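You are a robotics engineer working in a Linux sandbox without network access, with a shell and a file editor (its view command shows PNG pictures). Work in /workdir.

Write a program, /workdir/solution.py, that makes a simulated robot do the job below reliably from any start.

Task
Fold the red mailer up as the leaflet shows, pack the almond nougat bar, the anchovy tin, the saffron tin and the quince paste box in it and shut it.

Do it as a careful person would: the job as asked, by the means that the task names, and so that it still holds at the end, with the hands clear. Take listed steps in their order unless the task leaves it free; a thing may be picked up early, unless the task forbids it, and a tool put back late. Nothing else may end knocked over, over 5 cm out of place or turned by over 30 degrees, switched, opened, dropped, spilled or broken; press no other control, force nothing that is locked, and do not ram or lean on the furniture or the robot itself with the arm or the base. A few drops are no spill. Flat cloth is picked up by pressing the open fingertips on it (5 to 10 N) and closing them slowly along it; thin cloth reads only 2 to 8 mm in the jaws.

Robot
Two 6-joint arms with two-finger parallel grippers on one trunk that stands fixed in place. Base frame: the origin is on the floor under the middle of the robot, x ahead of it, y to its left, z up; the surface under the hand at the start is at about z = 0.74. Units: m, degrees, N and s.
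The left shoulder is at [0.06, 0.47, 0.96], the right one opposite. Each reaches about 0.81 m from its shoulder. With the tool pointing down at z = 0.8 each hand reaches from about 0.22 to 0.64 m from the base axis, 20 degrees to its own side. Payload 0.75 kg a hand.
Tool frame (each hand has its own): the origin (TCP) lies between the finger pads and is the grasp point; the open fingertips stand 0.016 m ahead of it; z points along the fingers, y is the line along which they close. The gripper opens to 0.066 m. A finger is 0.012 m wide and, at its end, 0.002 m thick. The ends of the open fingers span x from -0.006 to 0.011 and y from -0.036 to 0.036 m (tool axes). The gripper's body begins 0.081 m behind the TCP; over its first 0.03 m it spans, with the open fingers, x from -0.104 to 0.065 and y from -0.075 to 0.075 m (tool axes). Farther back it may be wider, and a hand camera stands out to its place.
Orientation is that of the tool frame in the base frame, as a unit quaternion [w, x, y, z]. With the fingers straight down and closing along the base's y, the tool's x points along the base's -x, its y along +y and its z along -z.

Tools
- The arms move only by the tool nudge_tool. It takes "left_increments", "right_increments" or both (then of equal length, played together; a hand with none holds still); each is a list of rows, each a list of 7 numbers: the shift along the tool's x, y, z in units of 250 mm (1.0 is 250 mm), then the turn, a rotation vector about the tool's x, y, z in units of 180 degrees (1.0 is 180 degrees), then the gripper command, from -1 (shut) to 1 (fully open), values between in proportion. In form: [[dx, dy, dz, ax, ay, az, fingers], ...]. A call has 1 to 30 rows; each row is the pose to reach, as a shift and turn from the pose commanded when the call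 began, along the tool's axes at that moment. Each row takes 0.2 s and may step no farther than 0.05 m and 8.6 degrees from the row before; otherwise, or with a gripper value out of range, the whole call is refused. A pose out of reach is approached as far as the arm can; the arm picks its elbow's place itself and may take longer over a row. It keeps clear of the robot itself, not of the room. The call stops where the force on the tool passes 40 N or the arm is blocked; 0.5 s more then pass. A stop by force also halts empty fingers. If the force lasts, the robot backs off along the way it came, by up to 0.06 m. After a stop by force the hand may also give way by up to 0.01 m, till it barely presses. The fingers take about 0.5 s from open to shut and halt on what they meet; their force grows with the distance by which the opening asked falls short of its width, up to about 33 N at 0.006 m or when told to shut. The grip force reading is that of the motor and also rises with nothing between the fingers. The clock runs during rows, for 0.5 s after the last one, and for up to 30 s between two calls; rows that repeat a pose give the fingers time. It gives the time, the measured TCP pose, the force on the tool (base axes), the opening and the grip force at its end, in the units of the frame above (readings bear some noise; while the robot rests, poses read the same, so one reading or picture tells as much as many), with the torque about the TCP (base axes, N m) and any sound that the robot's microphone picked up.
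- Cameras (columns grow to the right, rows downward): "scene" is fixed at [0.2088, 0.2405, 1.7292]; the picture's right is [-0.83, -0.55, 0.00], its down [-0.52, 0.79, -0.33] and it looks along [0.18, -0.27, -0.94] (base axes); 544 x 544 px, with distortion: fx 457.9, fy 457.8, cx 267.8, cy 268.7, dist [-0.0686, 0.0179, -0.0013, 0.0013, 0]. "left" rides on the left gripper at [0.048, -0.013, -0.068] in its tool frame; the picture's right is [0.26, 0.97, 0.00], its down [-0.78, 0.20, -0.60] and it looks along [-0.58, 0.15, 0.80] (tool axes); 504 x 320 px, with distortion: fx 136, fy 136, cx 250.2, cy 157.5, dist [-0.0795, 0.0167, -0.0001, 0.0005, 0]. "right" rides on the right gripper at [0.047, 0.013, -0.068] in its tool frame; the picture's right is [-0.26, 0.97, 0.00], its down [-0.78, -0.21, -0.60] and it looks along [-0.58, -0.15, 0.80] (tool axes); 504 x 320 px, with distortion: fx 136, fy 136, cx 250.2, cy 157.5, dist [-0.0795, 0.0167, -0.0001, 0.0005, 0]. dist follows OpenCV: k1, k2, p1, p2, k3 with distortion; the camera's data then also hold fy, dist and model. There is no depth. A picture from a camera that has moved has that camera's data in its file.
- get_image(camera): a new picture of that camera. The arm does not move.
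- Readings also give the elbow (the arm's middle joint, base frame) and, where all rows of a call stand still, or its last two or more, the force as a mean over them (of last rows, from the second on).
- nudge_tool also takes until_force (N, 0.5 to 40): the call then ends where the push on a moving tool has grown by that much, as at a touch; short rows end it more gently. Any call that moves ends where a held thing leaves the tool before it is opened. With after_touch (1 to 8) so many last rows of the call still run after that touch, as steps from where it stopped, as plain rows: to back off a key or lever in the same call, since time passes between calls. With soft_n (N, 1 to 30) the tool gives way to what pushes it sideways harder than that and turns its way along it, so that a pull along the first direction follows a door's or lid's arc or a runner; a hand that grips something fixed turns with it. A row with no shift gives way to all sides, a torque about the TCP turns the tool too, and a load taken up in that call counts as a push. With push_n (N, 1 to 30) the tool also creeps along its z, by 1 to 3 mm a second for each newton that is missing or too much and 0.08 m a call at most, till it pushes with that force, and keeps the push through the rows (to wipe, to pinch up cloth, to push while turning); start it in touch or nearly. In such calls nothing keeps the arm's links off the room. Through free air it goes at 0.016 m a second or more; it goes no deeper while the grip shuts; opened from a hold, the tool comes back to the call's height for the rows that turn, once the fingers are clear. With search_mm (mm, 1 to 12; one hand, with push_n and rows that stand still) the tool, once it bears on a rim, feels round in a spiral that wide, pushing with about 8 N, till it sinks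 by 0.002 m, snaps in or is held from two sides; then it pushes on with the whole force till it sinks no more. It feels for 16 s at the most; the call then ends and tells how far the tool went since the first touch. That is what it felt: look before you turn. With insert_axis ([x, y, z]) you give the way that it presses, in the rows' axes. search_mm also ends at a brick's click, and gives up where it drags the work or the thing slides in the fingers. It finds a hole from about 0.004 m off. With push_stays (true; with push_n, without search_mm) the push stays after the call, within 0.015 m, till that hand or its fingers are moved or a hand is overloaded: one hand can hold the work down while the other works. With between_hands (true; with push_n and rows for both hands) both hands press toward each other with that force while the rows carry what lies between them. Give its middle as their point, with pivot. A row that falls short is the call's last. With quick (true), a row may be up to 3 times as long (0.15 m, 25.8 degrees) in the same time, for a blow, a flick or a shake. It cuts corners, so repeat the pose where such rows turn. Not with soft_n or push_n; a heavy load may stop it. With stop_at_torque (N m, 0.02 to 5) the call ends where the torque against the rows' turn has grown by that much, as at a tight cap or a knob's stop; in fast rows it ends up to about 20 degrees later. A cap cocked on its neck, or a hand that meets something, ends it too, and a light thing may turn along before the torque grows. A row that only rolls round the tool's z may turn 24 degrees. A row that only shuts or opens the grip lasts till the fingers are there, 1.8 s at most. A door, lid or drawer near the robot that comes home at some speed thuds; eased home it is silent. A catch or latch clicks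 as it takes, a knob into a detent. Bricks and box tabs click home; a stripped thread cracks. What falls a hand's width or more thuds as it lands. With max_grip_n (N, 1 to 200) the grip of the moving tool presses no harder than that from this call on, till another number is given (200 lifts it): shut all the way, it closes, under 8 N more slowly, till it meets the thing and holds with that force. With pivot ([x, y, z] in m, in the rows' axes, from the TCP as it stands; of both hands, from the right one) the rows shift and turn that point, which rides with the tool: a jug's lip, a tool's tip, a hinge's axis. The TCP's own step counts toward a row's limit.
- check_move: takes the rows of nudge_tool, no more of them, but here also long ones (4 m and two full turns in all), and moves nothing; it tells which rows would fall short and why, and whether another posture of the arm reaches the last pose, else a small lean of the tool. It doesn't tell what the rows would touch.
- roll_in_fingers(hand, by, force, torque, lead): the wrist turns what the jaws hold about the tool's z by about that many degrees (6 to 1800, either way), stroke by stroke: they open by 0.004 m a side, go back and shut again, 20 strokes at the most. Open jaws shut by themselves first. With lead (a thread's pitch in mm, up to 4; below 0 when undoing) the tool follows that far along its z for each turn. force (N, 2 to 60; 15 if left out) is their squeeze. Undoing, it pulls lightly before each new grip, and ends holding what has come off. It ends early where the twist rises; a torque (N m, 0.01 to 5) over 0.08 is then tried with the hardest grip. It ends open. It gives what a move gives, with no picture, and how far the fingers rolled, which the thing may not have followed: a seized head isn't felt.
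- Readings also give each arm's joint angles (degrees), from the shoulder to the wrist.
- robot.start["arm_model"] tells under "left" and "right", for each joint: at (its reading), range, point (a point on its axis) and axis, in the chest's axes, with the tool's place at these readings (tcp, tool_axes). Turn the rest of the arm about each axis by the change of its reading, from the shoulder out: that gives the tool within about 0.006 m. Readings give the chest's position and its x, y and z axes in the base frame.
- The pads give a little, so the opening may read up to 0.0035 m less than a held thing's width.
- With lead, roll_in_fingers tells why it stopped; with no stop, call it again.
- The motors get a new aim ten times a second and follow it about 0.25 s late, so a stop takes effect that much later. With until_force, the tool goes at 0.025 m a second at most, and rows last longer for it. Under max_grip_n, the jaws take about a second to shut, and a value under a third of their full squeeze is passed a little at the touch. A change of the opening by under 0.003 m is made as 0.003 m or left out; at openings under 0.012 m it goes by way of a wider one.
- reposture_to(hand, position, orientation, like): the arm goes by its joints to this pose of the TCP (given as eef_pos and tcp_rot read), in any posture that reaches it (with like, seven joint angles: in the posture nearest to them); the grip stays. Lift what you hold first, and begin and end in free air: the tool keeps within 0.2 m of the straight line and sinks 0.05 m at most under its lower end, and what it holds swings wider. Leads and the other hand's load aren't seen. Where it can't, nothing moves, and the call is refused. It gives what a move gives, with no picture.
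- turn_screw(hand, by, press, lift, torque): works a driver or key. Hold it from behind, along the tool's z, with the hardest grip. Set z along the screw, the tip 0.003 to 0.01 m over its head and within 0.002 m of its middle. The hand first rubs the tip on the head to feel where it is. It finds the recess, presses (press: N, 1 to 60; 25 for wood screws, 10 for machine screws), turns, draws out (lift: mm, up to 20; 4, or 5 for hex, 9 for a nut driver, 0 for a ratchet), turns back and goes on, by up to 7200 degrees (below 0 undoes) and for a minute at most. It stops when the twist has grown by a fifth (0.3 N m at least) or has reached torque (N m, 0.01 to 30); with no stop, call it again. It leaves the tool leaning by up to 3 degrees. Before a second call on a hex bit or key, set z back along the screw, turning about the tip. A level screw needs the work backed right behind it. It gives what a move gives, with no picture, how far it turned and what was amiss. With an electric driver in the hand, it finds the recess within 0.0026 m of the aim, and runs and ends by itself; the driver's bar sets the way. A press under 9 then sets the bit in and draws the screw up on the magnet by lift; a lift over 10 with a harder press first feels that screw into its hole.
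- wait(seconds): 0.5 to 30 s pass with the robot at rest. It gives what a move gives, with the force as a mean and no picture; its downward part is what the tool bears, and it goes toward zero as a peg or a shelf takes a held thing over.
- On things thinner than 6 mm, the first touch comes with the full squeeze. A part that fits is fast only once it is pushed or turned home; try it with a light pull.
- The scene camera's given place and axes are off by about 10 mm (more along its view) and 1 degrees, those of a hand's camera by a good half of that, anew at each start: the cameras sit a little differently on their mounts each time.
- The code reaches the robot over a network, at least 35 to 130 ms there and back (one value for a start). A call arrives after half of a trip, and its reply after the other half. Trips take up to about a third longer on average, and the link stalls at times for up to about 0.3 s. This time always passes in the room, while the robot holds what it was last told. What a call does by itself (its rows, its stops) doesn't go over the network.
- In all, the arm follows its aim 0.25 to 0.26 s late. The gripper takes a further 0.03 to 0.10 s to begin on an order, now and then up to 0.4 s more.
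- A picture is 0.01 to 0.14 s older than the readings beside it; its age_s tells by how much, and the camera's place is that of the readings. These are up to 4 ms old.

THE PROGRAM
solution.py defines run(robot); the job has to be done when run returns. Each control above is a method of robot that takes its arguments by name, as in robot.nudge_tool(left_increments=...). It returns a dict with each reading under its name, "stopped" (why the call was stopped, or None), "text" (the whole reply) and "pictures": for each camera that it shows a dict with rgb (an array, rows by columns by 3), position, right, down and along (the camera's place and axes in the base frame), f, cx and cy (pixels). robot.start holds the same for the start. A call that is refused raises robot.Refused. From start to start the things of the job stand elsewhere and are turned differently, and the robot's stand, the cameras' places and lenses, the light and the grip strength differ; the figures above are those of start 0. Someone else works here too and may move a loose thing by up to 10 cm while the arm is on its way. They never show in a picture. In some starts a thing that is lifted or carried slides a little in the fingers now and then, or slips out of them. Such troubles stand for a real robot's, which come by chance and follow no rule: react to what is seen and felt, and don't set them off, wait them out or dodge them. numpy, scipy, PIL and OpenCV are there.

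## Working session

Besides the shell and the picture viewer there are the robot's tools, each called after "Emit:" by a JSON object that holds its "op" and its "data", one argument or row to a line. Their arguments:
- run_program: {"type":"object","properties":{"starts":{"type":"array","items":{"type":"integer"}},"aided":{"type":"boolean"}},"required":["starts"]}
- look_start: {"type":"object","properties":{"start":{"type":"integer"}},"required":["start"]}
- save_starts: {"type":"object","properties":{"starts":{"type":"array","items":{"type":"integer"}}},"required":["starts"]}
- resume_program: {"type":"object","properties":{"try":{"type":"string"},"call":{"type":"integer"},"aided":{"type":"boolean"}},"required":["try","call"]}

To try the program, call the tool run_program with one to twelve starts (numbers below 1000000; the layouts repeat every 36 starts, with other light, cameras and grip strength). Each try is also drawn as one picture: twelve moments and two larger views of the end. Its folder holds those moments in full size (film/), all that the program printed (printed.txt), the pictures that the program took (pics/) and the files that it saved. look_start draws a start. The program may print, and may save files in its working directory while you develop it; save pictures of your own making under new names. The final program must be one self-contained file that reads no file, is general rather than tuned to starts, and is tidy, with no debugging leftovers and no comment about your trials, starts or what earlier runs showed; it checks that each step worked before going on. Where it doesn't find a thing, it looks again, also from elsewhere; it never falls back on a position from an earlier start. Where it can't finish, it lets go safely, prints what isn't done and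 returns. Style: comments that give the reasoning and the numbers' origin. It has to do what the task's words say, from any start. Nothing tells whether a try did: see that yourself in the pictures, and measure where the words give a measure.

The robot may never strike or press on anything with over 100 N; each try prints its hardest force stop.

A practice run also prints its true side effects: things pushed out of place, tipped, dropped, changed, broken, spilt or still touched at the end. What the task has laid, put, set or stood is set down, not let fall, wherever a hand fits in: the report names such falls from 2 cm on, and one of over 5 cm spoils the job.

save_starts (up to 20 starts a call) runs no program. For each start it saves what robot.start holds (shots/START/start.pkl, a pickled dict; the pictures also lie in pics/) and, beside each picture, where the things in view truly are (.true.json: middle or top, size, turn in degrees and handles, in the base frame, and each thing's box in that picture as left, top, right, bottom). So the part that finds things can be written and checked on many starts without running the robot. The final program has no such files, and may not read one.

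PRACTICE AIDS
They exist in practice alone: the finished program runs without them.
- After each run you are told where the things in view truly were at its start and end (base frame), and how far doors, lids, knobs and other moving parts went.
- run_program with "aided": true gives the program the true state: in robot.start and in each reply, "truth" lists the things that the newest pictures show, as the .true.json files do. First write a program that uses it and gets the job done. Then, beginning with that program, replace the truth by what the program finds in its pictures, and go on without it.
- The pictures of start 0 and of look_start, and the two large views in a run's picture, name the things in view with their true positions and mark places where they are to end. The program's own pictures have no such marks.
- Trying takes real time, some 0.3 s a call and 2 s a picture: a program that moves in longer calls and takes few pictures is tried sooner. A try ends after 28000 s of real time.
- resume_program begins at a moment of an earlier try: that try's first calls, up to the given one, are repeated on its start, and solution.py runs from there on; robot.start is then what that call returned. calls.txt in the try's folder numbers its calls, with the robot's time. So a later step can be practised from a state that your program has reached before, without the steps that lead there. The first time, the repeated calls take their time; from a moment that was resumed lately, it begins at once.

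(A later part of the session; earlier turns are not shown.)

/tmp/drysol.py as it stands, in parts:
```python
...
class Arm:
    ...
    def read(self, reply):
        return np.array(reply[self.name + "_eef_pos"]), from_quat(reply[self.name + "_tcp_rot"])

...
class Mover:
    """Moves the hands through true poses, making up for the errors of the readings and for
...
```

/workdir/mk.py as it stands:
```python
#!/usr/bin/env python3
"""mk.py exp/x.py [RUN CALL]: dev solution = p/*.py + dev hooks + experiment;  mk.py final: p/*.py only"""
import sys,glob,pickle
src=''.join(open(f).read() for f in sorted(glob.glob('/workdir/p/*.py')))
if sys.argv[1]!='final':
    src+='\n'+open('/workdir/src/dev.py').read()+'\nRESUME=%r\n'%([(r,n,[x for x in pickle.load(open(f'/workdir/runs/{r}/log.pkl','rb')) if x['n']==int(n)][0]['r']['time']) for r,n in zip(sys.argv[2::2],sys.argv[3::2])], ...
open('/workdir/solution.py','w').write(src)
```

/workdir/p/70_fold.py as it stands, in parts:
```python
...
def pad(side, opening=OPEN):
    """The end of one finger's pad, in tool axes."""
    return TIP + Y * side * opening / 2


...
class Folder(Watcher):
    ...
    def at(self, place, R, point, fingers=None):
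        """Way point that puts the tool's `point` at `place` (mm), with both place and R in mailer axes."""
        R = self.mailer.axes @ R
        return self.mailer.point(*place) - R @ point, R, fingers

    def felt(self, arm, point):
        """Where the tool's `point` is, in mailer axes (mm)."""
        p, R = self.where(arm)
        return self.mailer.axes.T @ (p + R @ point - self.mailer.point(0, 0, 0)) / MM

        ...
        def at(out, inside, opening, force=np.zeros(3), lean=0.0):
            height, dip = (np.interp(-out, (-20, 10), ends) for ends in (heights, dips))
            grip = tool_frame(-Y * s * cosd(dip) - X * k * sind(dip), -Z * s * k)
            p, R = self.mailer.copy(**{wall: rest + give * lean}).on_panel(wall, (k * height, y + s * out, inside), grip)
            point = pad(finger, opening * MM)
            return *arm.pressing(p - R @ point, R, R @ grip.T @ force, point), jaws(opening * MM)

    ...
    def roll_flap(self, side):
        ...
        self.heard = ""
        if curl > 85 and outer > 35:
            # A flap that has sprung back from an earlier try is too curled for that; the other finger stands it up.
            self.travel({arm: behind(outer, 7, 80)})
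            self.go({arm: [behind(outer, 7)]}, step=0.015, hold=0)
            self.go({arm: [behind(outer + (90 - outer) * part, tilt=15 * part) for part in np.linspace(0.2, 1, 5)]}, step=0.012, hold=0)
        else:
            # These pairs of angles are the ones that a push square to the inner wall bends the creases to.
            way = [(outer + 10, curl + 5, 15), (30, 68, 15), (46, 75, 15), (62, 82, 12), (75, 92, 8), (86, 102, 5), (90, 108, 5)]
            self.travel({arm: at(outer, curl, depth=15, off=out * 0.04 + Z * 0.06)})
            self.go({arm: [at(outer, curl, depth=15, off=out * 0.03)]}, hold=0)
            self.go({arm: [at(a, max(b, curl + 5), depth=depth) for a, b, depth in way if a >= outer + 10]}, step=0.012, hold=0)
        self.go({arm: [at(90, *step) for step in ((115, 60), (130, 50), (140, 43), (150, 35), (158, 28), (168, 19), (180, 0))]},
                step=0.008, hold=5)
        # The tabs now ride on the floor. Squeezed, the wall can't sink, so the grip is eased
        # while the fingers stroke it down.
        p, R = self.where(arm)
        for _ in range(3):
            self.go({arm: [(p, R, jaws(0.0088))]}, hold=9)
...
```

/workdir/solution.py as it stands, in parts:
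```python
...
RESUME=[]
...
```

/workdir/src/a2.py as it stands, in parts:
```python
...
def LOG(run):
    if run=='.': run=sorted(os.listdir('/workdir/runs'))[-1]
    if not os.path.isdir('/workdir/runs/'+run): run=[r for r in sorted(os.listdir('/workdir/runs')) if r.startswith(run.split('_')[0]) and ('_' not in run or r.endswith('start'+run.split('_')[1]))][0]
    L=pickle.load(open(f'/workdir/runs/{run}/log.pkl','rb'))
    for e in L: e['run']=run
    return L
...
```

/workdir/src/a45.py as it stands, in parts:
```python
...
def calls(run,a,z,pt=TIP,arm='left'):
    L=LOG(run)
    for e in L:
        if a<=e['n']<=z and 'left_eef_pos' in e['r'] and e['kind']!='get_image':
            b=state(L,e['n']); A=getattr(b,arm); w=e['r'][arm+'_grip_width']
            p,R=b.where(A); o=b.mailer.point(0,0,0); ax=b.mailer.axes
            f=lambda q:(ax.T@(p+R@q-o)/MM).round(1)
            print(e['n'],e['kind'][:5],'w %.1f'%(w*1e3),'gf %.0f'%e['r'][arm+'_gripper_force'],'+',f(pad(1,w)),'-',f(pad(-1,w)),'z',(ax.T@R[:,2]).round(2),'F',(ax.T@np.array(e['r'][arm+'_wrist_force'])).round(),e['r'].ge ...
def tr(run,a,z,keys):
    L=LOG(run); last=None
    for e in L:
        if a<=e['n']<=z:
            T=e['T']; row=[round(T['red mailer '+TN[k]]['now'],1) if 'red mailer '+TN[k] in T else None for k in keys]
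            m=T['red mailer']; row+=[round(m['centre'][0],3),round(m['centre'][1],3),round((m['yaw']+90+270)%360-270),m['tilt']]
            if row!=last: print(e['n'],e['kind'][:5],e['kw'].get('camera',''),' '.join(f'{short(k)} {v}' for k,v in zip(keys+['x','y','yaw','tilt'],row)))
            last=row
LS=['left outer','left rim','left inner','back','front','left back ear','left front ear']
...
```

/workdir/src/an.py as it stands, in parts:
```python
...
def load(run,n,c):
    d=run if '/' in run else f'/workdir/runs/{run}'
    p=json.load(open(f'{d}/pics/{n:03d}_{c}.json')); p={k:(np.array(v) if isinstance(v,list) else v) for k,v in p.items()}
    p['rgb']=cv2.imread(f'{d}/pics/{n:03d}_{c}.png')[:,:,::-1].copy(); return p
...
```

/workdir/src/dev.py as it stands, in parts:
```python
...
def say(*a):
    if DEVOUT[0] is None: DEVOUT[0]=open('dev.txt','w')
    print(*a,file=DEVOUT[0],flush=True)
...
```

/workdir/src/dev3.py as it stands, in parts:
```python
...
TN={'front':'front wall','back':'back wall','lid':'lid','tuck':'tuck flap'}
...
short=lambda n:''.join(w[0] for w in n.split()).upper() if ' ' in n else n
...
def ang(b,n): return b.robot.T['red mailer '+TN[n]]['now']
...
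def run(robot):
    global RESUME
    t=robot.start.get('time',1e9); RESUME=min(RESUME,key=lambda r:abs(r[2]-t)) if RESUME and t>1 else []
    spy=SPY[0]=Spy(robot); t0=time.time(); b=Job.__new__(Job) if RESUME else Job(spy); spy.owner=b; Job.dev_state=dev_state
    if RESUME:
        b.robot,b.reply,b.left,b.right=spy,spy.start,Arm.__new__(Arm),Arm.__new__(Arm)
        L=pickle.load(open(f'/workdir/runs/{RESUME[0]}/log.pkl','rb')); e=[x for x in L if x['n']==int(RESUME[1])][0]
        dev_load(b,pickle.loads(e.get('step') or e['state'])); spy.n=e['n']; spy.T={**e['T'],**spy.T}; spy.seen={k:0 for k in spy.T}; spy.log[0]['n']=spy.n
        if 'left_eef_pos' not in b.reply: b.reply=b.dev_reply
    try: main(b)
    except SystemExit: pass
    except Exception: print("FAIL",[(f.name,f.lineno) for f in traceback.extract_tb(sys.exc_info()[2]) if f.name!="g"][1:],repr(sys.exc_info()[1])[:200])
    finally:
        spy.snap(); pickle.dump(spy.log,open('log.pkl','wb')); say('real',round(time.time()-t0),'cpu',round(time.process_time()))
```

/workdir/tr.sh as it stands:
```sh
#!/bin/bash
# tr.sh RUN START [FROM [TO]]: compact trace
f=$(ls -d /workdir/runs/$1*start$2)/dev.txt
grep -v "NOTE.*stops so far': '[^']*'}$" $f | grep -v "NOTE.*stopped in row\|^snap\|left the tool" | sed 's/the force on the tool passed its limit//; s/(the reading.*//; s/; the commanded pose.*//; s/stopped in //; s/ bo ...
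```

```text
truly, at the start (base frame, m): red mailer middle [0.262, 0.141, 0.741], turned -86.0 degrees; almond nougat bar middle [0.267, -0.382, 0.752], turned 170.0 degrees; red mailer inside top [0.266, 0.141, 0.743], turned -86.0 degrees; anchovy tin middle [0.28, -0.305, 0.752], turned 170.0 degrees; saffron tin middle [0.339, -0.214, 0.752], turned -100.0 degrees; quince paste box middle [0.256, -0.2, 0.752], turned -100.0 degrees; red mailer right back ear middle [0.357, 0.027, 0.741], turned to 0.0 degrees (shut 90.0, open 0.0); red mailer right outer wall middle [0.271, 0.014, 0.741], turned to -0.0 degrees (shut 90.0, open 0.0); red mailer right wall top middle [0.274, -0.019, 0.741], turned to 0.0 degrees (shut 90.0, open 0.0); red mailer right lid wing middle [0.445, 0.046, 0.741], turned to 0.0 degrees (shut 90.0, open 0.0); red mailer right inner wall middle [0.276, -0.05, 0.741], turned to 0.0 degrees (shut 90.0, open 0.0); red mailer back wall middle [0.35, 0.147, 0.741], turned to -0.0 degrees (shut 90.0, open 0.0); red mailer lid middle [0.436, 0.154, 0.741], turned to -0.0 degrees (shut 90.0, open 0.0); red mailer right front ear middle [0.184, 0.013, 0.741], turned to -0.0 degrees (shut 90.0, open 0.0); black treats tray middle [0.284, -0.286, 0.746], turned 170.0 degrees; red mailer tuck flap middle [0.518, 0.16, 0.741], turned to -0.0 degrees (shut 90.0, open 0.0)
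truly, at the end (base frame, m): red mailer middle [0.432, 0.171, 0.742], turned -95.0 degrees; almond nougat bar middle [0.267, -0.382, 0.752], turned 170.0 degrees; red mailer inside top [0.435, 0.171, 0.743], turned -95.0 degrees; saffron tin middle [0.339, -0.214, 0.752], turned -100.0 degrees; quince paste box middle [0.256, -0.2, 0.752], turned -100.0 degrees; red mailer right inner wall middle [0.414, -0.019, 0.741], turned to 0.2 degrees (shut 90.0, open 0.0); red mailer right wall top middle [0.417, 0.012, 0.741], turned to -0.2 degrees (shut 90.0, open 0.0); red mailer right outer wall middle [0.42, 0.044, 0.742], turned to -0.0 degrees (shut 90.0, open 0.0); red mailer right back ear middle [0.487, 0.046, 0.769], turned to -13.4 degrees (shut 90.0, open 0.0); red mailer right front ear middle [0.355, 0.057, 0.769], turned to -12.9 degrees (shut 90.0, open 0.0); red mailer right lid wing middle [0.488, 0.058, 0.858], turned to 0.6 degrees (shut 90.0, open 0.0); red mailer left inner wall middle [0.447, 0.349, 0.774], turned to -0.0 degrees (shut 90.0, open 0.0); red mailer left front ear middle [0.406, 0.268, 0.77], turned to 91.9 degrees (shut 90.0, open 0.0); red mailer back wall middle [0.492, 0.166, 0.771], turned to 86.6 degrees (shut 90.0, open 0.0); red mailer front wall middle [0.372, 0.177, 0.77], turned to 88.3 degrees (shut 90.0, open 0.0); red mailer left wall top middle [0.446, 0.329, 0.749], turned to 47.0 degrees (shut 90.0, open 0.0)
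truly, parts that move: red mailer right back ear turns from 90 (shut) to 0 (open) degrees: 0 at the start, -13.5 to 0.4 on the way, -13.4 at the end; red mailer right outer wall turns from 90 (shut) to 0 (open) degrees: -0 at the start, -0.6 to 1.2 on the way, -0 at the end; red mailer right wall top turns from 90 (shut) to 0 (open) degrees: 0 at the start, -0.3 to 0.1 on the way, -0.2 at the end; red mailer right lid wing turns from 90 (shut) to 0 (open) degrees: 0 at the start, 0 to 0.7 on the way, 0.6 at the end; red mailer right inner wall turns from 90 (shut) to 0 (open) degrees: 0 at the start, 0 to 0.4 on the way, 0.2 at the end; red mailer back wall turns from 90 (shut) to 0 (open) degrees: -0 at the start, -0 to 147.5 on the way, 86.6 at the end; red mailer lid turns from 90 (shut) to 0 (open) degrees: -0 at the start, -0.1 to 0.3 on the way, 0.2 at the end; red mailer right front ear turns from 90 (shut) to 0 (open) degrees: -0 at the start, -12.9 to 1.2 on the way, -12.9 at the end

start 102: the program ran to its end; ended at 546 s after 227 calls; force stops 0; side effects: parcel right inner is still touched; picture: runs/046_start102/film.png
truly, at the start (base frame, m): red mailer middle [0.359, 0.191, 0.741], turned -84.0 degrees; almond nougat bar middle [0.57, -0.118, 0.752], turned -37.0 degrees; red mailer inside top [0.363, 0.191, 0.743], turned -84.0 degrees; anchovy tin middle [0.523, -0.18, 0.752], turned -37.0 degrees; saffron tin middle [0.429, -0.235, 0.752], turned 53.0 degrees; quince paste box middle [0.496, -0.285, 0.752], turned 53.0 degrees; red mailer right outer wall middle [0.373, 0.064, 0.741], turned to -0.0 degrees (shut 90.0, open 0.0); red mailer right front ear middle [0.286, 0.062, 0.741], turned to -0.0 degrees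 (shut 90.0, open 0.0); red mailer right wall top middle [0.376, 0.032, 0.741], turned to 0.0 degrees (shut 90.0, open 0.0); red mailer right inner wall middle [0.379, 0.0, 0.741], turned to 0.0 degrees (shut 90.0, open 0.0); red mailer front wall middle [0.272, 0.182, 0.741], turned to 0.0 degrees (shut 90.0, open 0.0); red mailer right back ear middle [0.458, 0.08, 0.741], turned to 0.0 degrees (shut 90.0, open 0.0); red mailer back wall middle [0.447, 0.2, 0.741], turned to -0.0 degrees (shut 90.0, open 0.0); red mailer right lid wing middle [0.545, 0.102, 0.741], turned to 0.0 degrees (shut 90.0, open 0.0); black treats tray middle [0.511, -0.196, 0.746], turned -37.0 degrees; red mailer left front ear middle [0.26, 0.302, 0.741], turned to -0.0 degrees (shut 90.0, open 0.0)
truly, at the end (base frame, m): red mailer middle [0.409, 0.217, 0.742], turned -99.0 degrees; almond nougat bar middle [0.57, -0.118, 0.752], turned -37.0 degrees; red mailer inside top [0.413, 0.216, 0.743], turned -99.0 degrees; anchovy tin middle [0.523, -0.18, 0.752], turned -37.0 degrees; saffron tin middle [0.429, -0.235, 0.752], turned 53.0 degrees; quince paste box middle [0.496, -0.285, 0.752], turned 53.0 degrees; red mailer right inner wall middle [0.38, 0.027, 0.741], turned to 0.2 degrees (shut 90.0, open 0.0); red mailer right wall top middle [0.385, 0.059, 0.741], turned to -0.2 degrees (shut 90.0, open 0.0); red mailer right outer wall middle [0.39, 0.091, 0.742], turned to -0.0 degrees (shut 90.0, open 0.0); red mailer right front ear middle [0.326, 0.107, 0.769], turned to -10.3 degrees (shut 90.0, open 0.0); red mailer right back ear middle [0.456, 0.088, 0.769], turned to -13.1 degrees (shut 90.0, open 0.0); red mailer right lid wing middle [0.458, 0.1, 0.858], turned to 0.2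 degrees (shut 90.0, open 0.0); red mailer left front ear middle [0.39, 0.315, 0.77], turned to 91.5 degrees (shut 90.0, open 0.0); red mailer left inner wall middle [0.436, 0.392, 0.775], turned to 2.8 degrees (shut 90.0, open 0.0); red mailer front wall middle [0.349, 0.226, 0.77], turned to 87.4 degrees (shut 90.0, open 0.0); red mailer back wall middle [0.469, 0.208, 0.771], turned to 86.5 degrees (shut 90.0, open 0.0)
truly, parts that move: red mailer right outer wall turns from 90 (shut) to 0 (open) degrees: -0 at the start, -0.7 to 1.2 on the way, -0 at the end; red mailer right front ear turns from 90 (shut) to 0 (open) degrees: -0 at the start, -10.3 to 1.5 on the way, -10.3 at the end; red mailer right wall top turns from 90 (shut) to 0 (open) degrees: 0 at the start, -0.2 to 0.5 on the way, -0.2 at the end; red mailer right inner wall turns from 90 (shut) to 0 (open) degrees: 0 at the start, 0 to 0.4 on the way, 0.2 at the end; red mailer front wall turns from 90 (shut) to 0 (open) degrees: 0 at the start, -1 to 146 on the way, 87.4 at the end; red mailer right back ear turns from 90 (shut) to 0 (open) degrees: 0 at the start, -13.2 to 0.8 on the way, -13.1 at the end; red mailer back wall turns from 90 (shut) to 0 (open) degrees: -0 at the start, -0 to 147.3 on the way, 86.5 at the end; red mailer right lid wing turns from 90 (shut) to 0 (open) degrees: 0 at the start, 0 to 0.2 on the way, 0.2 at the end
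```

```bash
cd /workdir; ./tr.sh 046 72 130 | grep -v "hold_down\|peel" | head -60; head -5 runs/046_start72/printed.txt;  ./tr.sh 046 82 160 | grep -v "hold_down\|peel" | head -14
```

```text
  #134 survey 0.413 0.175 -2 err 7 -1 -1 ag 0.82 
#134 fold_in left front ear t=322
  #146 survey 0.415 0.174 -3 err 7 -1 -0 ag 0.77 LFE 93/94
#146 lock_side left t=350
 >146 lift_flap left 
  #159 lift_flap 0.415 0.174 -3 err 6 2 -0 ag 0.75 LO 6/3, LR 1/9
 >159 curl_flap left 
  #167 survey 0.415 0.174 -3 err 7 -2 -0 ag 0.65 LR 44/40, LI 1/9
 >167 roll_flap left 
  #188 survey 0.415 0.174 -3 err 6 -2 -0 ag 0.64 LFE 91/91, LR 46/-5, LI -0/50
#188 lock_side left t=441
 >188 roll_flap left 
  #209 survey 0.415 0.174 -3 err 7 -2 -0 ag 0.64 LR 46/5, LI 0/42, RFE -11/-4
#209 lock_side left t=488
 >209 roll_flap left 
  #230 survey 0.415 0.174 -3 err 7 -2 -0 ag 0.66 LR 47/8, LI -0/40, RFE -11/-3
RESULT limit ('lock_side', 'left') t 535.1
real 2621 cpu 43
  #167 survey 0.424 0.250 -3 err -0 4 1 ag 0.83 LR 45/50
 >167 roll_flap left 
  #187 survey 0.424 0.250 -3 err -0 3 1 ag 0.81 LR 47/2, LI -0/45
#187 lock_side left t=434
 >187 roll_flap left 
  #207 survey 0.424 0.250 -3 err -0 3 1 ag 0.83 LR 49/8, LI -0/41
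#207 lock_side left t=480
 >207 roll_flap left 
  #227 survey 0.424 0.250 -3 err -1 3 1 ag 0.85 LR 50/7, LI -0/43
RESULT limit ('lock_side', 'left') t 525.0
real 2590 cpu 44
```

```bash
cd /workdir && python3 - <<'EOF'
exec(open('src/a45.py').read())
tr('046_82',158,188,LS); calls('046_82',158,187)
EOF
ls runs/046_start82/film | head -20; cat pv.py | head -30
```

```text
158 nudge  LO 0.2 LR 8.9 LI 0.8 back 92.9 front 87.3 LBE 92.3 LFE 91.2 x 0.425 y 0.25 yaw -3 tilt 0
162 nudge  LO 10.6 LR 19.1 LI 7.9 back 92.9 front 87.3 LBE 92.2 LFE 91.2 x 0.424 y 0.25 yaw -3 tilt 0
163 nudge  LO -0.0 LR 86.4 LI 9.8 back 92.9 front 87.3 LBE 92.2 LFE 91.2 x 0.424 y 0.25 yaw -3 tilt 0
164 nudge  LO 1.8 LR 45.0 LI 1.4 back 92.9 front 87.3 LBE 92.2 LFE 91.2 x 0.424 y 0.25 yaw -3 tilt 0
170 nudge  LO 0.2 LR 47.3 LI 1.4 back 92.9 front 87.3 LBE 92.2 LFE 91.2 x 0.424 y 0.25 yaw -3 tilt 0
171 nudge  LO 0.2 LR 47.3 LI -0.1 back 92.9 front 87.3 LBE 92.2 LFE 91.1 x 0.424 y 0.25 yaw -3 tilt 0
180 nudge  LO 0.2 LR 47.3 LI -0.1 back 92.9 front 87.3 LBE 92.2 LFE 90.4 x 0.424 y 0.25 yaw -3 tilt 0
185 nudge  LO 0.2 LR 47.3 LI -0.1 back 92.9 front 87.4 LBE 92.2 LFE 90.4 x 0.424 y 0.25 yaw -3 tilt 0
158 nudge w 65.9 gf 0 + [-30.3 236.5  75. ] - [-30.8 173.9  95.3] z [-0.   -0.31 -0.95] F [ 1.  1. -7.]  
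160 nudge w 65.9 gf 0 + [-33.2 250.2  76.3] - [-41.8 207.8 126. ] z [ 0.11 -0.77 -0.63] F [-4. -4.  3.]  
161 nudge w 65.9 gf 0 + [-35.  231.9   7.6] - [-43.3 189.6  57.5] z [ 0.11 -0.77 -0.63] F [0. 1. 5.]  
162 nudge w 14.4 gf 1 + [-31.7 159.9   5.8] - [-33.3 149.2  15.3] z [ 0.14 -0.67 -0.73] F [ 5.  4. -1.]  
163 nudge w 13.0 gf 0 + [-31.6 161.3   7.6] - [-30.9 148.7   4.2] z [ 0.17  0.27 -0.95] F [-2.  5.  8.]  
164 nudge w 24.0 gf 0 + [-30.8 234.2  81.4] - [-33.2 214.6  95. ] z [ 0.14 -0.58 -0.8 ] F [ 1. -0. -7.]  
165 nudge w 65.9 gf 0 + [-128.7  228.   113.1] - [-144.6  164.   113.4] z [ 0.2  -0.05 -0.98] F [ 7.  2. -2.]  
168 nudge w 65.9 gf 0 + [-16.5 230.5  93. ] - [-42.9 290.9  93.3] z [-0.  0. -1.] F [-5. -2.  2.]  
169 nudge w 65.9 gf 0 + [-17.5 221.   33.9] - [-41.8 282.2  34. ] z [-0.  0. -1.] F [1. 1. 4.]  
170 nudge w 65.9 gf 0 + [-17.   44.1  46.2] - [-17.5 110.   46.3] z [-0.  0. -1.] F [-5.  2.  3.]  
171 nudge w 1.9 gf 25 + [-15.3  93.8  11.7] - [-15.3  95.7  11.7] z [-0.  0. -1.] F [1. 2. 4.]  
172 nudge w 8.0 gf 0 + [-16.9  91.9  11.5] - [-16.9  99.9  11.6] z [-0.01  0.01 -1.  ] F [ 3. -1. -6.]  
173 nudge w 8.0 gf 0 + [-16.7  92.    6.3] - [-16.6 100.    6.4] z [-0.    0.01 -1.  ] F [-1. -1.  3.]  
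174 nudge w 12.0 gf 0 + [-16.3  90.1   6.1] - [-16.3 102.1   6.2] z [-0.    0.01 -1.  ] F [ 2. -1.  3.]  
175 nudge w 12.0 gf 0 + [-15.6  89.8  12.2] - [-15.5 101.8  12.2] z [ 0.  0. -1.] F [ 7. -3. -7.]  
176 nudge w 8.2 gf 0 + [-16.1  92.7  12.5] - [-16.1 100.9  12.6] z [-0.    0.01 -1.  ] F [ 4. -1. -5.]  
177 nudge w 8.2 gf 0 + [-15.3  92.4   6.4] - [-15.3 100.6   6.5] z [ 0.01  0.01 -1.  ] F [ 1. -0.  3.]  
178 nudge w 12.2 gf 0 + [-17.9  91.4   5. ] - [-17.9 103.6   5.1] z [-0.01  0.01 -1.  ] F [-5.  1.  3.]  
179 nudge w 12.2 gf 0 + [-18.6  91.3   9.5] - [-18.6 103.5   9.6] z [-0.01  0.01 -1.  ] F [ 2. -2. -6.]  
180 nudge w 8.2 gf 0 + [-17.4  92.4  10.7] - [-17.4 100.6  10.8] z [-0.    0.01 -1.  ] F [ 4. -3. -6.]  
181 nudge w 8.2 gf 0 + [-17.3  92.9   5.6] - [-17.3 101.1   5.7] z [-0.    0.01 -1.  ] F [-1.  0.  3.]  
182 nudge w 12.2 gf 0 + [-17.6  91.2   5.1] - [-17.5 103.4   5.2] z [-0.01  0.01 -1.  ] F [-3.  1.  4.]  
183 nudge w 12.2 gf 0 + [-18.   91.1  10.3] - [-18.  103.3  10.4] z [-0.01  0.01 -1.  ] F [ 3. -1. -7.]  
184 nudge w 25.9 gf 0 + [-15.6 202.  129.8] - [-22.6 226.9 129.7] z [-0. -0. -1.] F [ 1. -1. -5.]  
185 nudge w 65.9 gf 0 + [-129.7  226.7  114. ] - [-145.6  162.7  114.1] z [ 0.2  -0.05 -0.98] F [ 8.  2. -1.]  
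00_0s.png
01_27s.png
02_52s.png
03_92s.png
04_116s.png
05_170s.png
06_192s.png
07_245s.png
08_307s.png
09_390s.png
10_459s.png
11_525s.png
#!/usr/bin/env python3
"""pv.py RUN[_START] [-o] calls... [RUN2_START calls...] -> v/a.png; -o overlays the model of the next state"""
exec(open('/workdir/src/a2.py').read())
ims=[]; ov='-o' in sys.argv; L=None
for i,a in enumerate(x for x in sys.argv[1:] if x!='-o'):
    if i==0 or '_' in a: L=LOG(a); tag=a; continue
    e=[x for x in L if x['n']==int(a)][0]
    for c,p in PICS(e).items():
        im=p['rgb'].copy(); v=View(p)
        if ov:
            v=views(L,e['n'])[0]; nxt=[x['n'] for x in L if x['n']>=e['n'] and x['state']]; k=e['n']
            while k+1<=L[-1]['n'] and [x for x in L if x['n']==k+1][0]['kind']=='get_image': k+=1
            im=overlay(v,state(L,k).mailer,1)
        if c=='scene':
            m=e['T'].get('red mailer'); u=v.project(np.array(m['centre'])+vec(0.03,0,.03)) if m else vec(272,272)
            x=int(np.clip(u[0]-126,0,544-252)); y=int(np.clip(u[1]-80,0,544-160)); im=cv2.resize(im[y:y+160,x:x+252],None,fx=2,fy=2,interpolation=cv2.INTER_CUBIC)
        cv2.putText(im,f"{tag} {e['n']} {c}",(4,16),0,0.55,(255,255,0),2); ims.append(im)
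sv('a',grid(ims,3 if len(ims) not in(2,4) else 2) if len(ims)>1 else ims[0])
```

```bash
cd /workdir && python3 - <<'EOF'
exec(open('src/a45.py').read())
for r in (72,74,78,82,85,87,90,102):
    L=LOG('046_%d'%r); 
    n=[e['n'] for e in L if e['kind']=='nudge_tool' and e['n']>160]
    print(r,[(e['n'],round(e['r']['time'])) for e in L if e['n'] in(169,170,171,189,190,191)])
EOF
python3 pv.py 046_82 166 167 186 187; grep "left wall top turns\|left outer wall turns" -r runs/046_start82/*.txt | head -3; ls runs/046_start82
```

```text
72 [(169, 401), (170, 406), (171, 409), (189, 448), (190, 449), (191, 454)]
74 [(169, 394), (170, 399), (171, 402), (189, 442), (190, 443), (191, 447)]
78 [(169, 413), (170, 417), (171, 421), (189, 457), (190, 462), (191, 465)]
82 [(169, 397), (170, 402), (171, 405), (189, 442), (190, 446), (191, 450)]
85 [(169, 407), (170, 412), (171, 415), (189, 452), (190, 457), (191, 460)]
87 [(169, 398), (170, 402), (171, 406), (189, 443), (190, 444), (191, 449)]
90 [(169, 412), (170, 416), (171, 419), (189, 460), (190, 465), (191, 468)]
102 [(169, 410), (170, 415), (171, 418), (189, 457), (190, 462), (191, 465)]
calls.txt
dev.txt
film
film.png
log.pkl
pics
pics.bin
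printed.txt
solution.py
```

View /workdir/v/a.png

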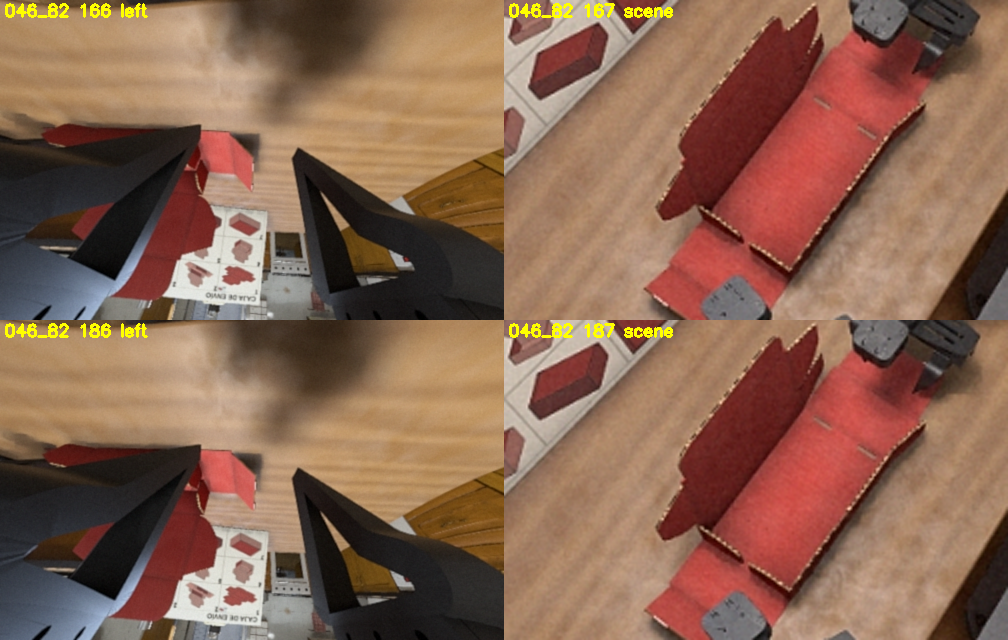

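```bash
cd /workdir && python3 - <<'EOF'
def sub(f,a,b):
    s=open(f).read(); assert s.count(a)==1,(f,a,s.count(a)); open(f,'w').write(s.replace(a,b))
f='p/70_fold.py'
sub(f,"way = [(outer + 10, curl + 5, 15), (30, 68, 15), (46, 75, 15), (62, 82, 12), (75, 92, 8), (86, 102, 5), (90, 108, 5)]",
      "way = [(outer + 10, 62, 38), (26, 66, 36), (44, 72, 30), (62, 82, 20), (75, 92, 11), (86, 102, 5), (90, 108, 5)]")
sub(f,"at(outer, curl, depth=15, off=out * 0.04 + Z * 0.06)","at(outer, curl, depth=38, off=out * 0.065 + Z * 0.08)")
sub(f,"at(outer, curl, depth=15, off=out * 0.03)","at(outer, curl, depth=38, off=out * 0.06)")
EOF
cat > exp/stepwise.py <<'EOF'
STEP=[None]
_go=Mover.go
def go2(b,paths,**k):
    if not STEP[0] or len(paths)>1: return _go(b,paths,**k)
    (arm,path),=paths.items()
    for i,w in enumerate(path):
        _go(b,{arm:[w]},**{**k,'hold':k.get('hold',1) if i==len(path)-1 else 0})
        T=b.robot.T; w=b.reply[arm.name+'_grip_width']; m=T['red mailer']
        say(f"   {b.robot.n} w {w*1e3:.0f} +",b.felt(arm,pad(1,w)).round(),'-',b.felt(arm,pad(-1,w)).round(),*[f"{short(n)} {ang(b,n):.0f}" for n in STEP[0] if 'red mailer '+TN[n] in T],m['centre'][:2],m['yaw']+90,m['tilt'] or '',b.reply.get('heard',''))
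Mover.go=go2
def stepwise(keys,f,*a):
    STEP[0]=keys
    try: return f(*a)
    finally: STEP[0]=None
LS=['left outer','left rim','left inner','back','front','left back ear','left front ear']
RS=[k.replace('left','right') for k in LS]
EOF
cat exp/stepwise.py > exp/r1.py; cat >> exp/r1.py <<'EOF'
def main(b):
    stepwise(LS,b.roll_flap,'left'); say(b.locked)
EOF
python3 mk.py exp/r1.py 046_start82 167
```

```text
Traceback (most recent call last):
  File "/workdir/mk.py", line 6, in <module>
    src+='\n'+open('/workdir/src/dev.py').read()+'\nRESUME=%r\n'%([(r,n,[x for x in pickle.load(open(f'/workdir/runs/{r}/log.pkl','rb')) if x['n']==int(n)][0]['r']['time']) for r,n in zip(sys.argv[2::2],sys.argv[3::2])],)+open('/workdir/src/dev3.py').read()+open(sys.argv[1]).read()
                                                                        ~~~~~~~~~~~~~~~~~~~~~~~~~~~~~~~~~~~~~~~~~~~~~~~~~~~~~~~~~~~~~~~~~~~~~~~~~~~~~~~~~~~~~~~~~~~^^^^^^^^
KeyError: 'time'
```

Emit:
{"op": "resume_program", "data": {
  "try": "046_start82",
  "call": 167,
  "aided": true
}}

```text
start 82: the program crashed; ended at 391 s after 0 calls; force stops 0; side effects: parcel right inner is still touched; picture: runs/047_start82/film.png
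truly, at the start (base frame, m): red mailer middle [0.341, 0.226, 0.741], turned -85.0 degrees; almond nougat bar middle [0.558, -0.086, 0.752], turned -60.0 degrees; red mailer inside top [0.345, 0.226, 0.743], turned -85.0 degrees; anchovy tin middle [0.49, -0.125, 0.752], turned -60.0 degrees; saffron tin middle [0.383, -0.139, 0.752], turned 30.0 degrees; quince paste box middle [0.424, -0.211, 0.752], turned 30.0 degrees; black treats tray middle [0.473, -0.135, 0.746], turned -60.0 degrees; red mailer right inner wall middle [0.357, 0.035, 0.741], turned to 0.0 degrees (shut 90.0, open 0.0); red mailer front wall middle [0.254, 0.218, 0.741], turned to 0.0 degrees (shut 90.0, open 0.0); red mailer right outer wall middle [0.352, 0.099, 0.741], turned to -0.0 degrees (shut 90.0, open 0.0); red mailer right front ear middle [0.265, 0.098, 0.741], turned to -0.0 degrees (shut 90.0, open 0.0); red mailer right wall top middle [0.355, 0.066, 0.741], turned to 0.0 degrees (shut 90.0, open 0.0); red mailer back wall middle [0.429, 0.233, 0.741], turned to -0.0 degrees (shut 90.0, open 0.0); red mailer right back ear middle [0.438, 0.112, 0.741], turned to 0.0 degrees (shut 90.0, open 0.0); red mailer left front ear middle [0.245, 0.339, 0.741], turned to -0.0 degrees (shut 90.0, open 0.0); red mailer left outer wall middle [0.33, 0.353, 0.741], turned to -0.0 degrees (shut 90.0, open 0.0)
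truly, at the end (base frame, m): red mailer middle [0.424, 0.25, 0.742], turned -93.0 degrees; almond nougat bar middle [0.558, -0.086, 0.752], turned -60.0 degrees; red mailer inside top [0.428, 0.25, 0.743], turned -93.0 degrees; anchovy tin middle [0.49, -0.125, 0.752], turned -60.0 degrees; saffron tin middle [0.383, -0.139, 0.752], turned 30.0 degrees; quince paste box middle [0.424, -0.211, 0.752], turned 30.0 degrees; red mailer right inner wall middle [0.416, 0.058, 0.741], turned to 0.2 degrees (shut 90.0, open 0.0); red mailer right wall top middle [0.417, 0.09, 0.741], turned to -0.2 degrees (shut 90.0, open 0.0); red mailer right outer wall middle [0.419, 0.122, 0.742], turned to 0.0 degrees (shut 90.0, open 0.0); red mailer right front ear middle [0.354, 0.132, 0.769], turned to -10.2 degrees (shut 90.0, open 0.0); red mailer right back ear middle [0.485, 0.126, 0.769], turned to -11.7 degrees (shut 90.0, open 0.0); red mailer right lid wing middle [0.486, 0.139, 0.858], turned to 0.1 degrees (shut 90.0, open 0.0); red mailer left inner wall middle [0.433, 0.43, 0.768], turned to 1.4 degrees (shut 90.0, open 0.0); red mailer left front ear middle [0.394, 0.346, 0.77], turned to 91.2 degrees (shut 90.0, open 0.0); red mailer left wall top middle [0.432, 0.408, 0.745], turned to 45.0 degrees (shut 90.0, open 0.0); red mailer front wall middle [0.364, 0.253, 0.77], turned to 87.3 degrees (shut 90.0, open 0.0)
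truly, parts that move: red mailer right inner wall turns from 90 (shut) to 0 (open) degrees: 0 at the start, 0 to 0.3 on the way, 0.2 at the end; red mailer front wall turns from 90 (shut) to 0 (open) degrees: 0 at the start, -0.1 to 146.2 on the way, 87.3 at the end; red mailer right outer wall turns from 90 (shut) to 0 (open) degrees: -0 at the start, -0.3 to 0.9 on the way, 0 at the end; red mailer right front ear turns from 90 (shut) to 0 (open) degrees: -0 at the start, -10.2 to 1 on the way, -10.2 at the end; red mailer right wall top turns from 90 (shut) to 0 (open) degrees: 0 at the start, -0.3 to 0 on the way, -0.2 at the end; red mailer back wall turns from 90 (shut) to 0 (open) degrees: -0 at the start, -0 to 146.7 on the way, 92.9 at the end; red mailer right back ear turns from 90 (shut) to 0 (open) degrees: 0 at the start, -11.7 to 0.2 on the way, -11.7 at the end; red mailer left front ear turns from 90 (shut) to 0 (open) degrees: -0 at the start, -31.3 to 161.5 on the way, 91.2 at the end
Traceback (most recent call last):
  File "solution.py", line 1928, in run
    spy=SPY[0]=Spy(robot); t0=time.time(); b=Job.__new__(Job) if RESUME else Job(spy); spy.owner=b; Job.dev_state=dev_state
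                                                                             ~~~^^^^^
  File "solution.py", line 1638, in __init__
    super().__init__(robot)
    ~~~~~~~~~~~~~~~~^^^^^^^
  File "solution.py", line 1410, in __init__
    super().__init__(robot)
    ~~~~~~~~~~~~~~~~^^^^^^^
  File "solution.py", line 976, in __init__
    super().__init__(robot)
    ~~~~~~~~~~~~~~~~^^^^^^^
  File "solution.py", line 804, in __init__
    super().__init__(robot)
    ~~~~~~~~~~~~~~~~^^^^^^^
  File "solution.py", line 219, in __init__
    self.left, self.right = Arm(robot.start, "left"), Arm(robot.start, "right")
                            ~~~^^^^^^^^^^^^^^^^^^^^^
  File "solution.py", line 106, in __init__
    (p, R), view = self.commanded, View(start["pictures"][name])
                                        ~~~~~~~~~~~~~~~~~^^^^^^
KeyError: 'left'
```

```bash
cd /workdir; cat $(ls -d runs/047*)/dev.txt | cut -c1-170
```

```text
cat: runs/047_start82/dev.txt: No such file or directory
```

```bash
cd /workdir && cat > mk.py <<'EOF'
#!/usr/bin/env python3
"""mk.py exp/x.py [RUN CALL]...: dev solution = p/*.py + dev hooks + experiment;  mk.py final: p/*.py only"""
import sys,glob,pickle
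src=''.join(open(f).read() for f in sorted(glob.glob('/workdir/p/*.py')))
def key(r,n):
    e=[x for x in pickle.load(open(f'/workdir/runs/{r}/log.pkl','rb')) if x['n']==int(n)][0]
    assert e.get('step') or e['state'],'no state'
    return r,n,{k:list(t['centre']) for k,t in e['T'].items() if 'centre' in t}
if sys.argv[1]!='final':
    src+='\n'+open('/workdir/src/dev.py').read()+'\nRESUME=%r\n'%([key(r,n) for r,n in zip(sys.argv[2::2],sys.argv[3::2])],)+open('/workdir/src/dev3.py').read()+open(sys.argv[1]).read()
compile(src,'solution.py','exec'); open('/workdir/solution.py','w').write(src); print('built',sys.argv[1:])
EOF
python3 - <<'EOF'
def sub(f,a,b):
    s=open(f).read(); assert s.count(a)==1,(f,a,s.count(a)); open(f,'w').write(s.replace(a,b))
sub('/workdir/src/dev3.py',"t=robot.start.get('time',1e9); RESUME=min(RESUME,key=lambda r:abs(r[2]-t)) if RESUME and t>1 else []",
 "RESUME=min(RESUME,key=lambda r:sum(np.abs(np.subtract(r[2].get(t['name'],0),t['centre'])).sum() for t in robot.start.get('truth',[]) if 'centre' in t)) if RESUME and robot.start.get('time',9)>1 else []")
EOF
python3 mk.py exp/r1.py 046_start82 167
```

```text
built ['exp/r1.py', '046_start82', '167']
```

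Emit:
{"op": "resume_program", "data": {
  "try": "046_start82",
  "call": 167,
  "aided": true
}}

```text
start 82: the program ran to its end; ended at 446 s after 35 calls; force stops 0; side effects: parcel right inner is still touched; picture: runs/048_start82/film.png
truly, at the start (base frame, m): red mailer middle [0.341, 0.226, 0.741], turned -85.0 degrees; almond nougat bar middle [0.558, -0.086, 0.752], turned -60.0 degrees; red mailer inside top [0.345, 0.226, 0.743], turned -85.0 degrees; anchovy tin middle [0.49, -0.125, 0.752], turned -60.0 degrees; saffron tin middle [0.383, -0.139, 0.752], turned 30.0 degrees; quince paste box middle [0.424, -0.211, 0.752], turned 30.0 degrees; black treats tray middle [0.473, -0.135, 0.746], turned -60.0 degrees; red mailer right inner wall middle [0.357, 0.035, 0.741], turned to 0.0 degrees (shut 90.0, open 0.0); red mailer front wall middle [0.254, 0.218, 0.741], turned to 0.0 degrees (shut 90.0, open 0.0); red mailer right outer wall middle [0.352, 0.099, 0.741], turned to -0.0 degrees (shut 90.0, open 0.0); red mailer right front ear middle [0.265, 0.098, 0.741], turned to -0.0 degrees (shut 90.0, open 0.0); red mailer right wall top middle [0.355, 0.066, 0.741], turned to 0.0 degrees (shut 90.0, open 0.0); red mailer back wall middle [0.429, 0.233, 0.741], turned to -0.0 degrees (shut 90.0, open 0.0); red mailer right back ear middle [0.438, 0.112, 0.741], turned to 0.0 degrees (shut 90.0, open 0.0); red mailer left front ear middle [0.245, 0.339, 0.741], turned to -0.0 degrees (shut 90.0, open 0.0); red mailer left outer wall middle [0.33, 0.353, 0.741], turned to -0.0 degrees (shut 90.0, open 0.0)
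truly, at the end (base frame, m): red mailer middle [0.424, 0.25, 0.742], turned -93.0 degrees; almond nougat bar middle [0.558, -0.086, 0.752], turned -60.0 degrees; red mailer inside top [0.428, 0.25, 0.743], turned -93.0 degrees; anchovy tin middle [0.49, -0.125, 0.752], turned -60.0 degrees; saffron tin middle [0.383, -0.139, 0.752], turned 30.0 degrees; quince paste box middle [0.424, -0.211, 0.752], turned 30.0 degrees; red mailer right inner wall middle [0.416, 0.058, 0.741], turned to 0.2 degrees (shut 90.0, open 0.0); red mailer right wall top middle [0.417, 0.09, 0.741], turned to -0.2 degrees (shut 90.0, open 0.0); red mailer right outer wall middle [0.419, 0.122, 0.742], turned to 0.0 degrees (shut 90.0, open 0.0); red mailer right front ear middle [0.354, 0.132, 0.769], turned to -10.1 degrees (shut 90.0, open 0.0); red mailer right back ear middle [0.485, 0.126, 0.769], turned to -11.7 degrees (shut 90.0, open 0.0); red mailer right lid wing middle [0.486, 0.139, 0.858], turned to 0.1 degrees (shut 90.0, open 0.0); red mailer left inner wall middle [0.433, 0.428, 0.77], turned to -0.0 degrees (shut 90.0, open 0.0); red mailer left front ear middle [0.395, 0.346, 0.77], turned to 90.9 degrees (shut 90.0, open 0.0); red mailer left wall top middle [0.432, 0.408, 0.744], turned to 52.4 degrees (shut 90.0, open 0.0); red mailer front wall middle [0.364, 0.253, 0.77], turned to 87.4 degrees (shut 90.0, open 0.0)
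truly, parts that move: red mailer right inner wall turns from 90 (shut) to 0 (open) degrees: 0 at the start, 0 to 0.2 on the way, 0.2 at the end; red mailer front wall turns from 90 (shut) to 0 (open) degrees: 0 at the start, 0 to 87.4 on the way, 87.4 at the end; red mailer right outer wall turns from 90 (shut) to 0 (open) degrees: -0 at the start, -0.1 to 5.4 on the way, 0 at the end; red mailer right front ear turns from 90 (shut) to 0 (open) degrees: -0 at the start, -10.2 to -0 on the way, -10.1 at the end; red mailer right wall top turns from 90 (shut) to 0 (open) degrees: 0 at the start, -0.2 to 0.3 on the way, -0.2 at the end; red mailer back wall turns from 90 (shut) to 0 (open) degrees: -0 at the start, -0 to -0 on the way, -0 at the end; red mailer right back ear turns from 90 (shut) to 0 (open) degrees: 0 at the start, -11.7 to 0 on the way, -11.7 at the end; red mailer left front ear turns from 90 (shut) to 0 (open) degrees: -0 at the start, -0 to 91.3 on the way, 90.9 at the end
```

```bash
cd /workdir; cat $(ls -d runs/048*)/dev.txt | cut -c1-170
```

```text
 >167 roll_flap left 
   169 w 66 + [-16. 237.  16.] - [-43. 297.  16.] LO 1 LR 45 LI 1 back 93 front 87 LBE 92 LFE 91 [0.424, 0.25] -3.0  
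   170 w 66 + [-14. 169.  33.] - [-30. 233.  33.] LO 2 LR 90 LI 9 back 93 front 87 LBE 92 LFE 91 [0.424, 0.25] -3.0  
   171 w 66 + [-16. 156.  53.] - [-29. 220.  53.] LO 9 LR 89 LI 8 back 93 front 87 LBE 92 LFE 91 [0.424, 0.25] -3.0 2 
   172 w 66 + [-16. 134.  71.] - [-25. 199.  71.] LO 13 LR 103 LI 8 back 93 front 87 LBE 92 LFE 91 [0.424, 0.249] -3.0 6 
   173 w 66 + [-17.  93.  80.] - [-19. 159.  80.] LO 0 LR 103 LI -0 back 93 front 87 LBE 92 LFE 91 [0.424, 0.25] -3.0  
   174 w 66 + [-16.  64.  72.] - [-16. 130.  73.] LO 0 LR 103 LI -0 back 93 front 87 LBE 92 LFE 91 [0.424, 0.25] -3.0  
   175 w 66 + [-17.  46.  56.] - [-17. 111.  56.] LO 0 LR 103 LI -0 back 93 front 87 LBE 92 LFE 91 [0.424, 0.25] -3.0  
   176 w 66 + [-14.  42.  48.] - [-14. 108.  48.] LO 0 LR 103 LI -0 back 93 front 87 LBE 92 LFE 91 [0.424, 0.25] -3.0  
   177 w 60 + [-16.  44.  41.] - [-17. 104.  40.] LO 0 LR 52 LI -0 back 93 front 87 LBE 92 LFE 91 [0.424, 0.25] -3.0  
   178 w 50 + [-17.  51.  28.] - [-16. 101.  27.] LO 0 LR 52 LI -0 back 93 front 87 LBE 92 LFE 91 [0.424, 0.25] -3.0  
   179 w 43 + [-18.  58.  21.] - [-18. 101.  21.] LO 0 LR 52 LI -0 back 93 front 87 LBE 92 LFE 91 [0.424, 0.25] -3.0  
   180 w 35 + [-17.  65.  16.] - [-17. 100.  16.] LO 0 LR 52 LI -0 back 93 front 87 LBE 92 LFE 91 [0.424, 0.25] -3.0  
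   181 w 28 + [-19.  72.  12.] - [-19. 100.  12.] LO 0 LR 52 LI -0 back 93 front 87 LBE 92 LFE 91 [0.424, 0.25] -3.0  
   182 w 19 + [-18.  80.  11.] - [-18.  99.  11.] LO 0 LR 52 LI -0 back 93 front 87 LBE 92 LFE 91 [0.424, 0.25] -3.0  
   183 w 2 + [-17.  94.  10.] - [-17.  96.  10.] LO 0 LR 52 LI -0 back 93 front 87 LBE 92 LFE 91 [0.424, 0.25] -3.0  
   184 w 8 + [-18.  91.  10.] - [-18.  99.  10.] LO 0 LR 52 LI -0 back 93 front 87 LBE 92 LFE 91 [0.424, 0.25] -3.0  
   185 w 8 + [-17.  91.   5.] - [-17.  99.   5.] LO 0 LR 52 LI -0 back 93 front 87 LBE 92 LFE 91 [0.424, 0.25] -3.0  
   186 w 12 + [-19.  90.   4.] - [-19. 102.   4.] LO 0 LR 52 LI -0 back 93 front 87 LBE 92 LFE 91 [0.424, 0.25] -3.0  
   187 w 12 + [-20.  90.   9.] - [-19. 102.   9.] LO 0 LR 52 LI -0 back 93 front 87 LBE 92 LFE 91 [0.424, 0.25] -3.0  
   188 w 10 + [-20.  92.   9.] - [-20. 101.   9.] LO 0 LR 52 LI -0 back 93 front 87 LBE 92 LFE 91 [0.424, 0.25] -3.0  
   189 w 10 + [-19.  92.   4.] - [-19. 102.   4.] LO 0 LR 52 LI -0 back 93 front 87 LBE 92 LFE 91 [0.424, 0.25] -3.0  
   190 w 13 + [-19.  89.   4.] - [-19. 102.   4.] LO 0 LR 52 LI -0 back 93 front 87 LBE 92 LFE 91 [0.424, 0.25] -3.0  
   191 w 13 + [-18.  90.  10.] - [-18. 102.  10.] LO 0 LR 52 LI -0 back 93 front 87 LBE 92 LFE 91 [0.424, 0.25] -3.0  
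   192 w 9 + [-19.  92.  10.] - [-19. 101.  10.] LO 0 LR 52 LI -0 back 93 front 87 LBE 92 LFE 91 [0.424, 0.25] -3.0  
   193 w 9 + [-18.  92.   5.] - [-18. 102.   5.] LO 0 LR 52 LI -0 back 93 front 87 LBE 92 LFE 91 [0.424, 0.25] -3.0  
   194 w 12 + [-19.  90.   4.] - [-19. 103.   4.] LO 0 LR 52 LI -0 back 93 front 87 LBE 92 LFE 91 [0.424, 0.25] -3.0  
   195 w 12 + [-20.  91.   9.] - [-20. 104.   9.] LO 0 LR 52 LI -0 back 93 front 87 LBE 92 LFE 91 [0.424, 0.25] -3.0  
   196 w 16 + [-17.  88.  10.] - [-17. 105.  10.] LO 0 LR 52 LI -0 back 93 front 87 LBE 92 LFE 91 [0.424, 0.25] -3.0  
   197 w 27 + [-18.  84.  10.] - [-18. 111.  10.] LO 0 LR 52 LI -0 back 93 front 87 LBE 92 LFE 91 [0.424, 0.25] -3.0  
   198 w 27 + [-17.  84.  80.] - [-17. 111.  80.] LO 0 LR 52 LI -0 back 93 front 87 LBE 92 LFE 91 [0.424, 0.25] -3.0  
   199 w 27 + [-17. 203. 132.] - [-24. 228. 132.] LO 0 LR 52 LI -0 back 93 front 87 LBE 92 LFE 91 [0.424, 0.25] -3.0  
  #202 survey box 0.424 0.250 -3 err -1 3 1 ag 0.85 front 87/88, LFE 91/91, LR 52/37, LI -0/17, RFE -10/-10, RBE -12/-13
set()
real 322 cpu 8
```

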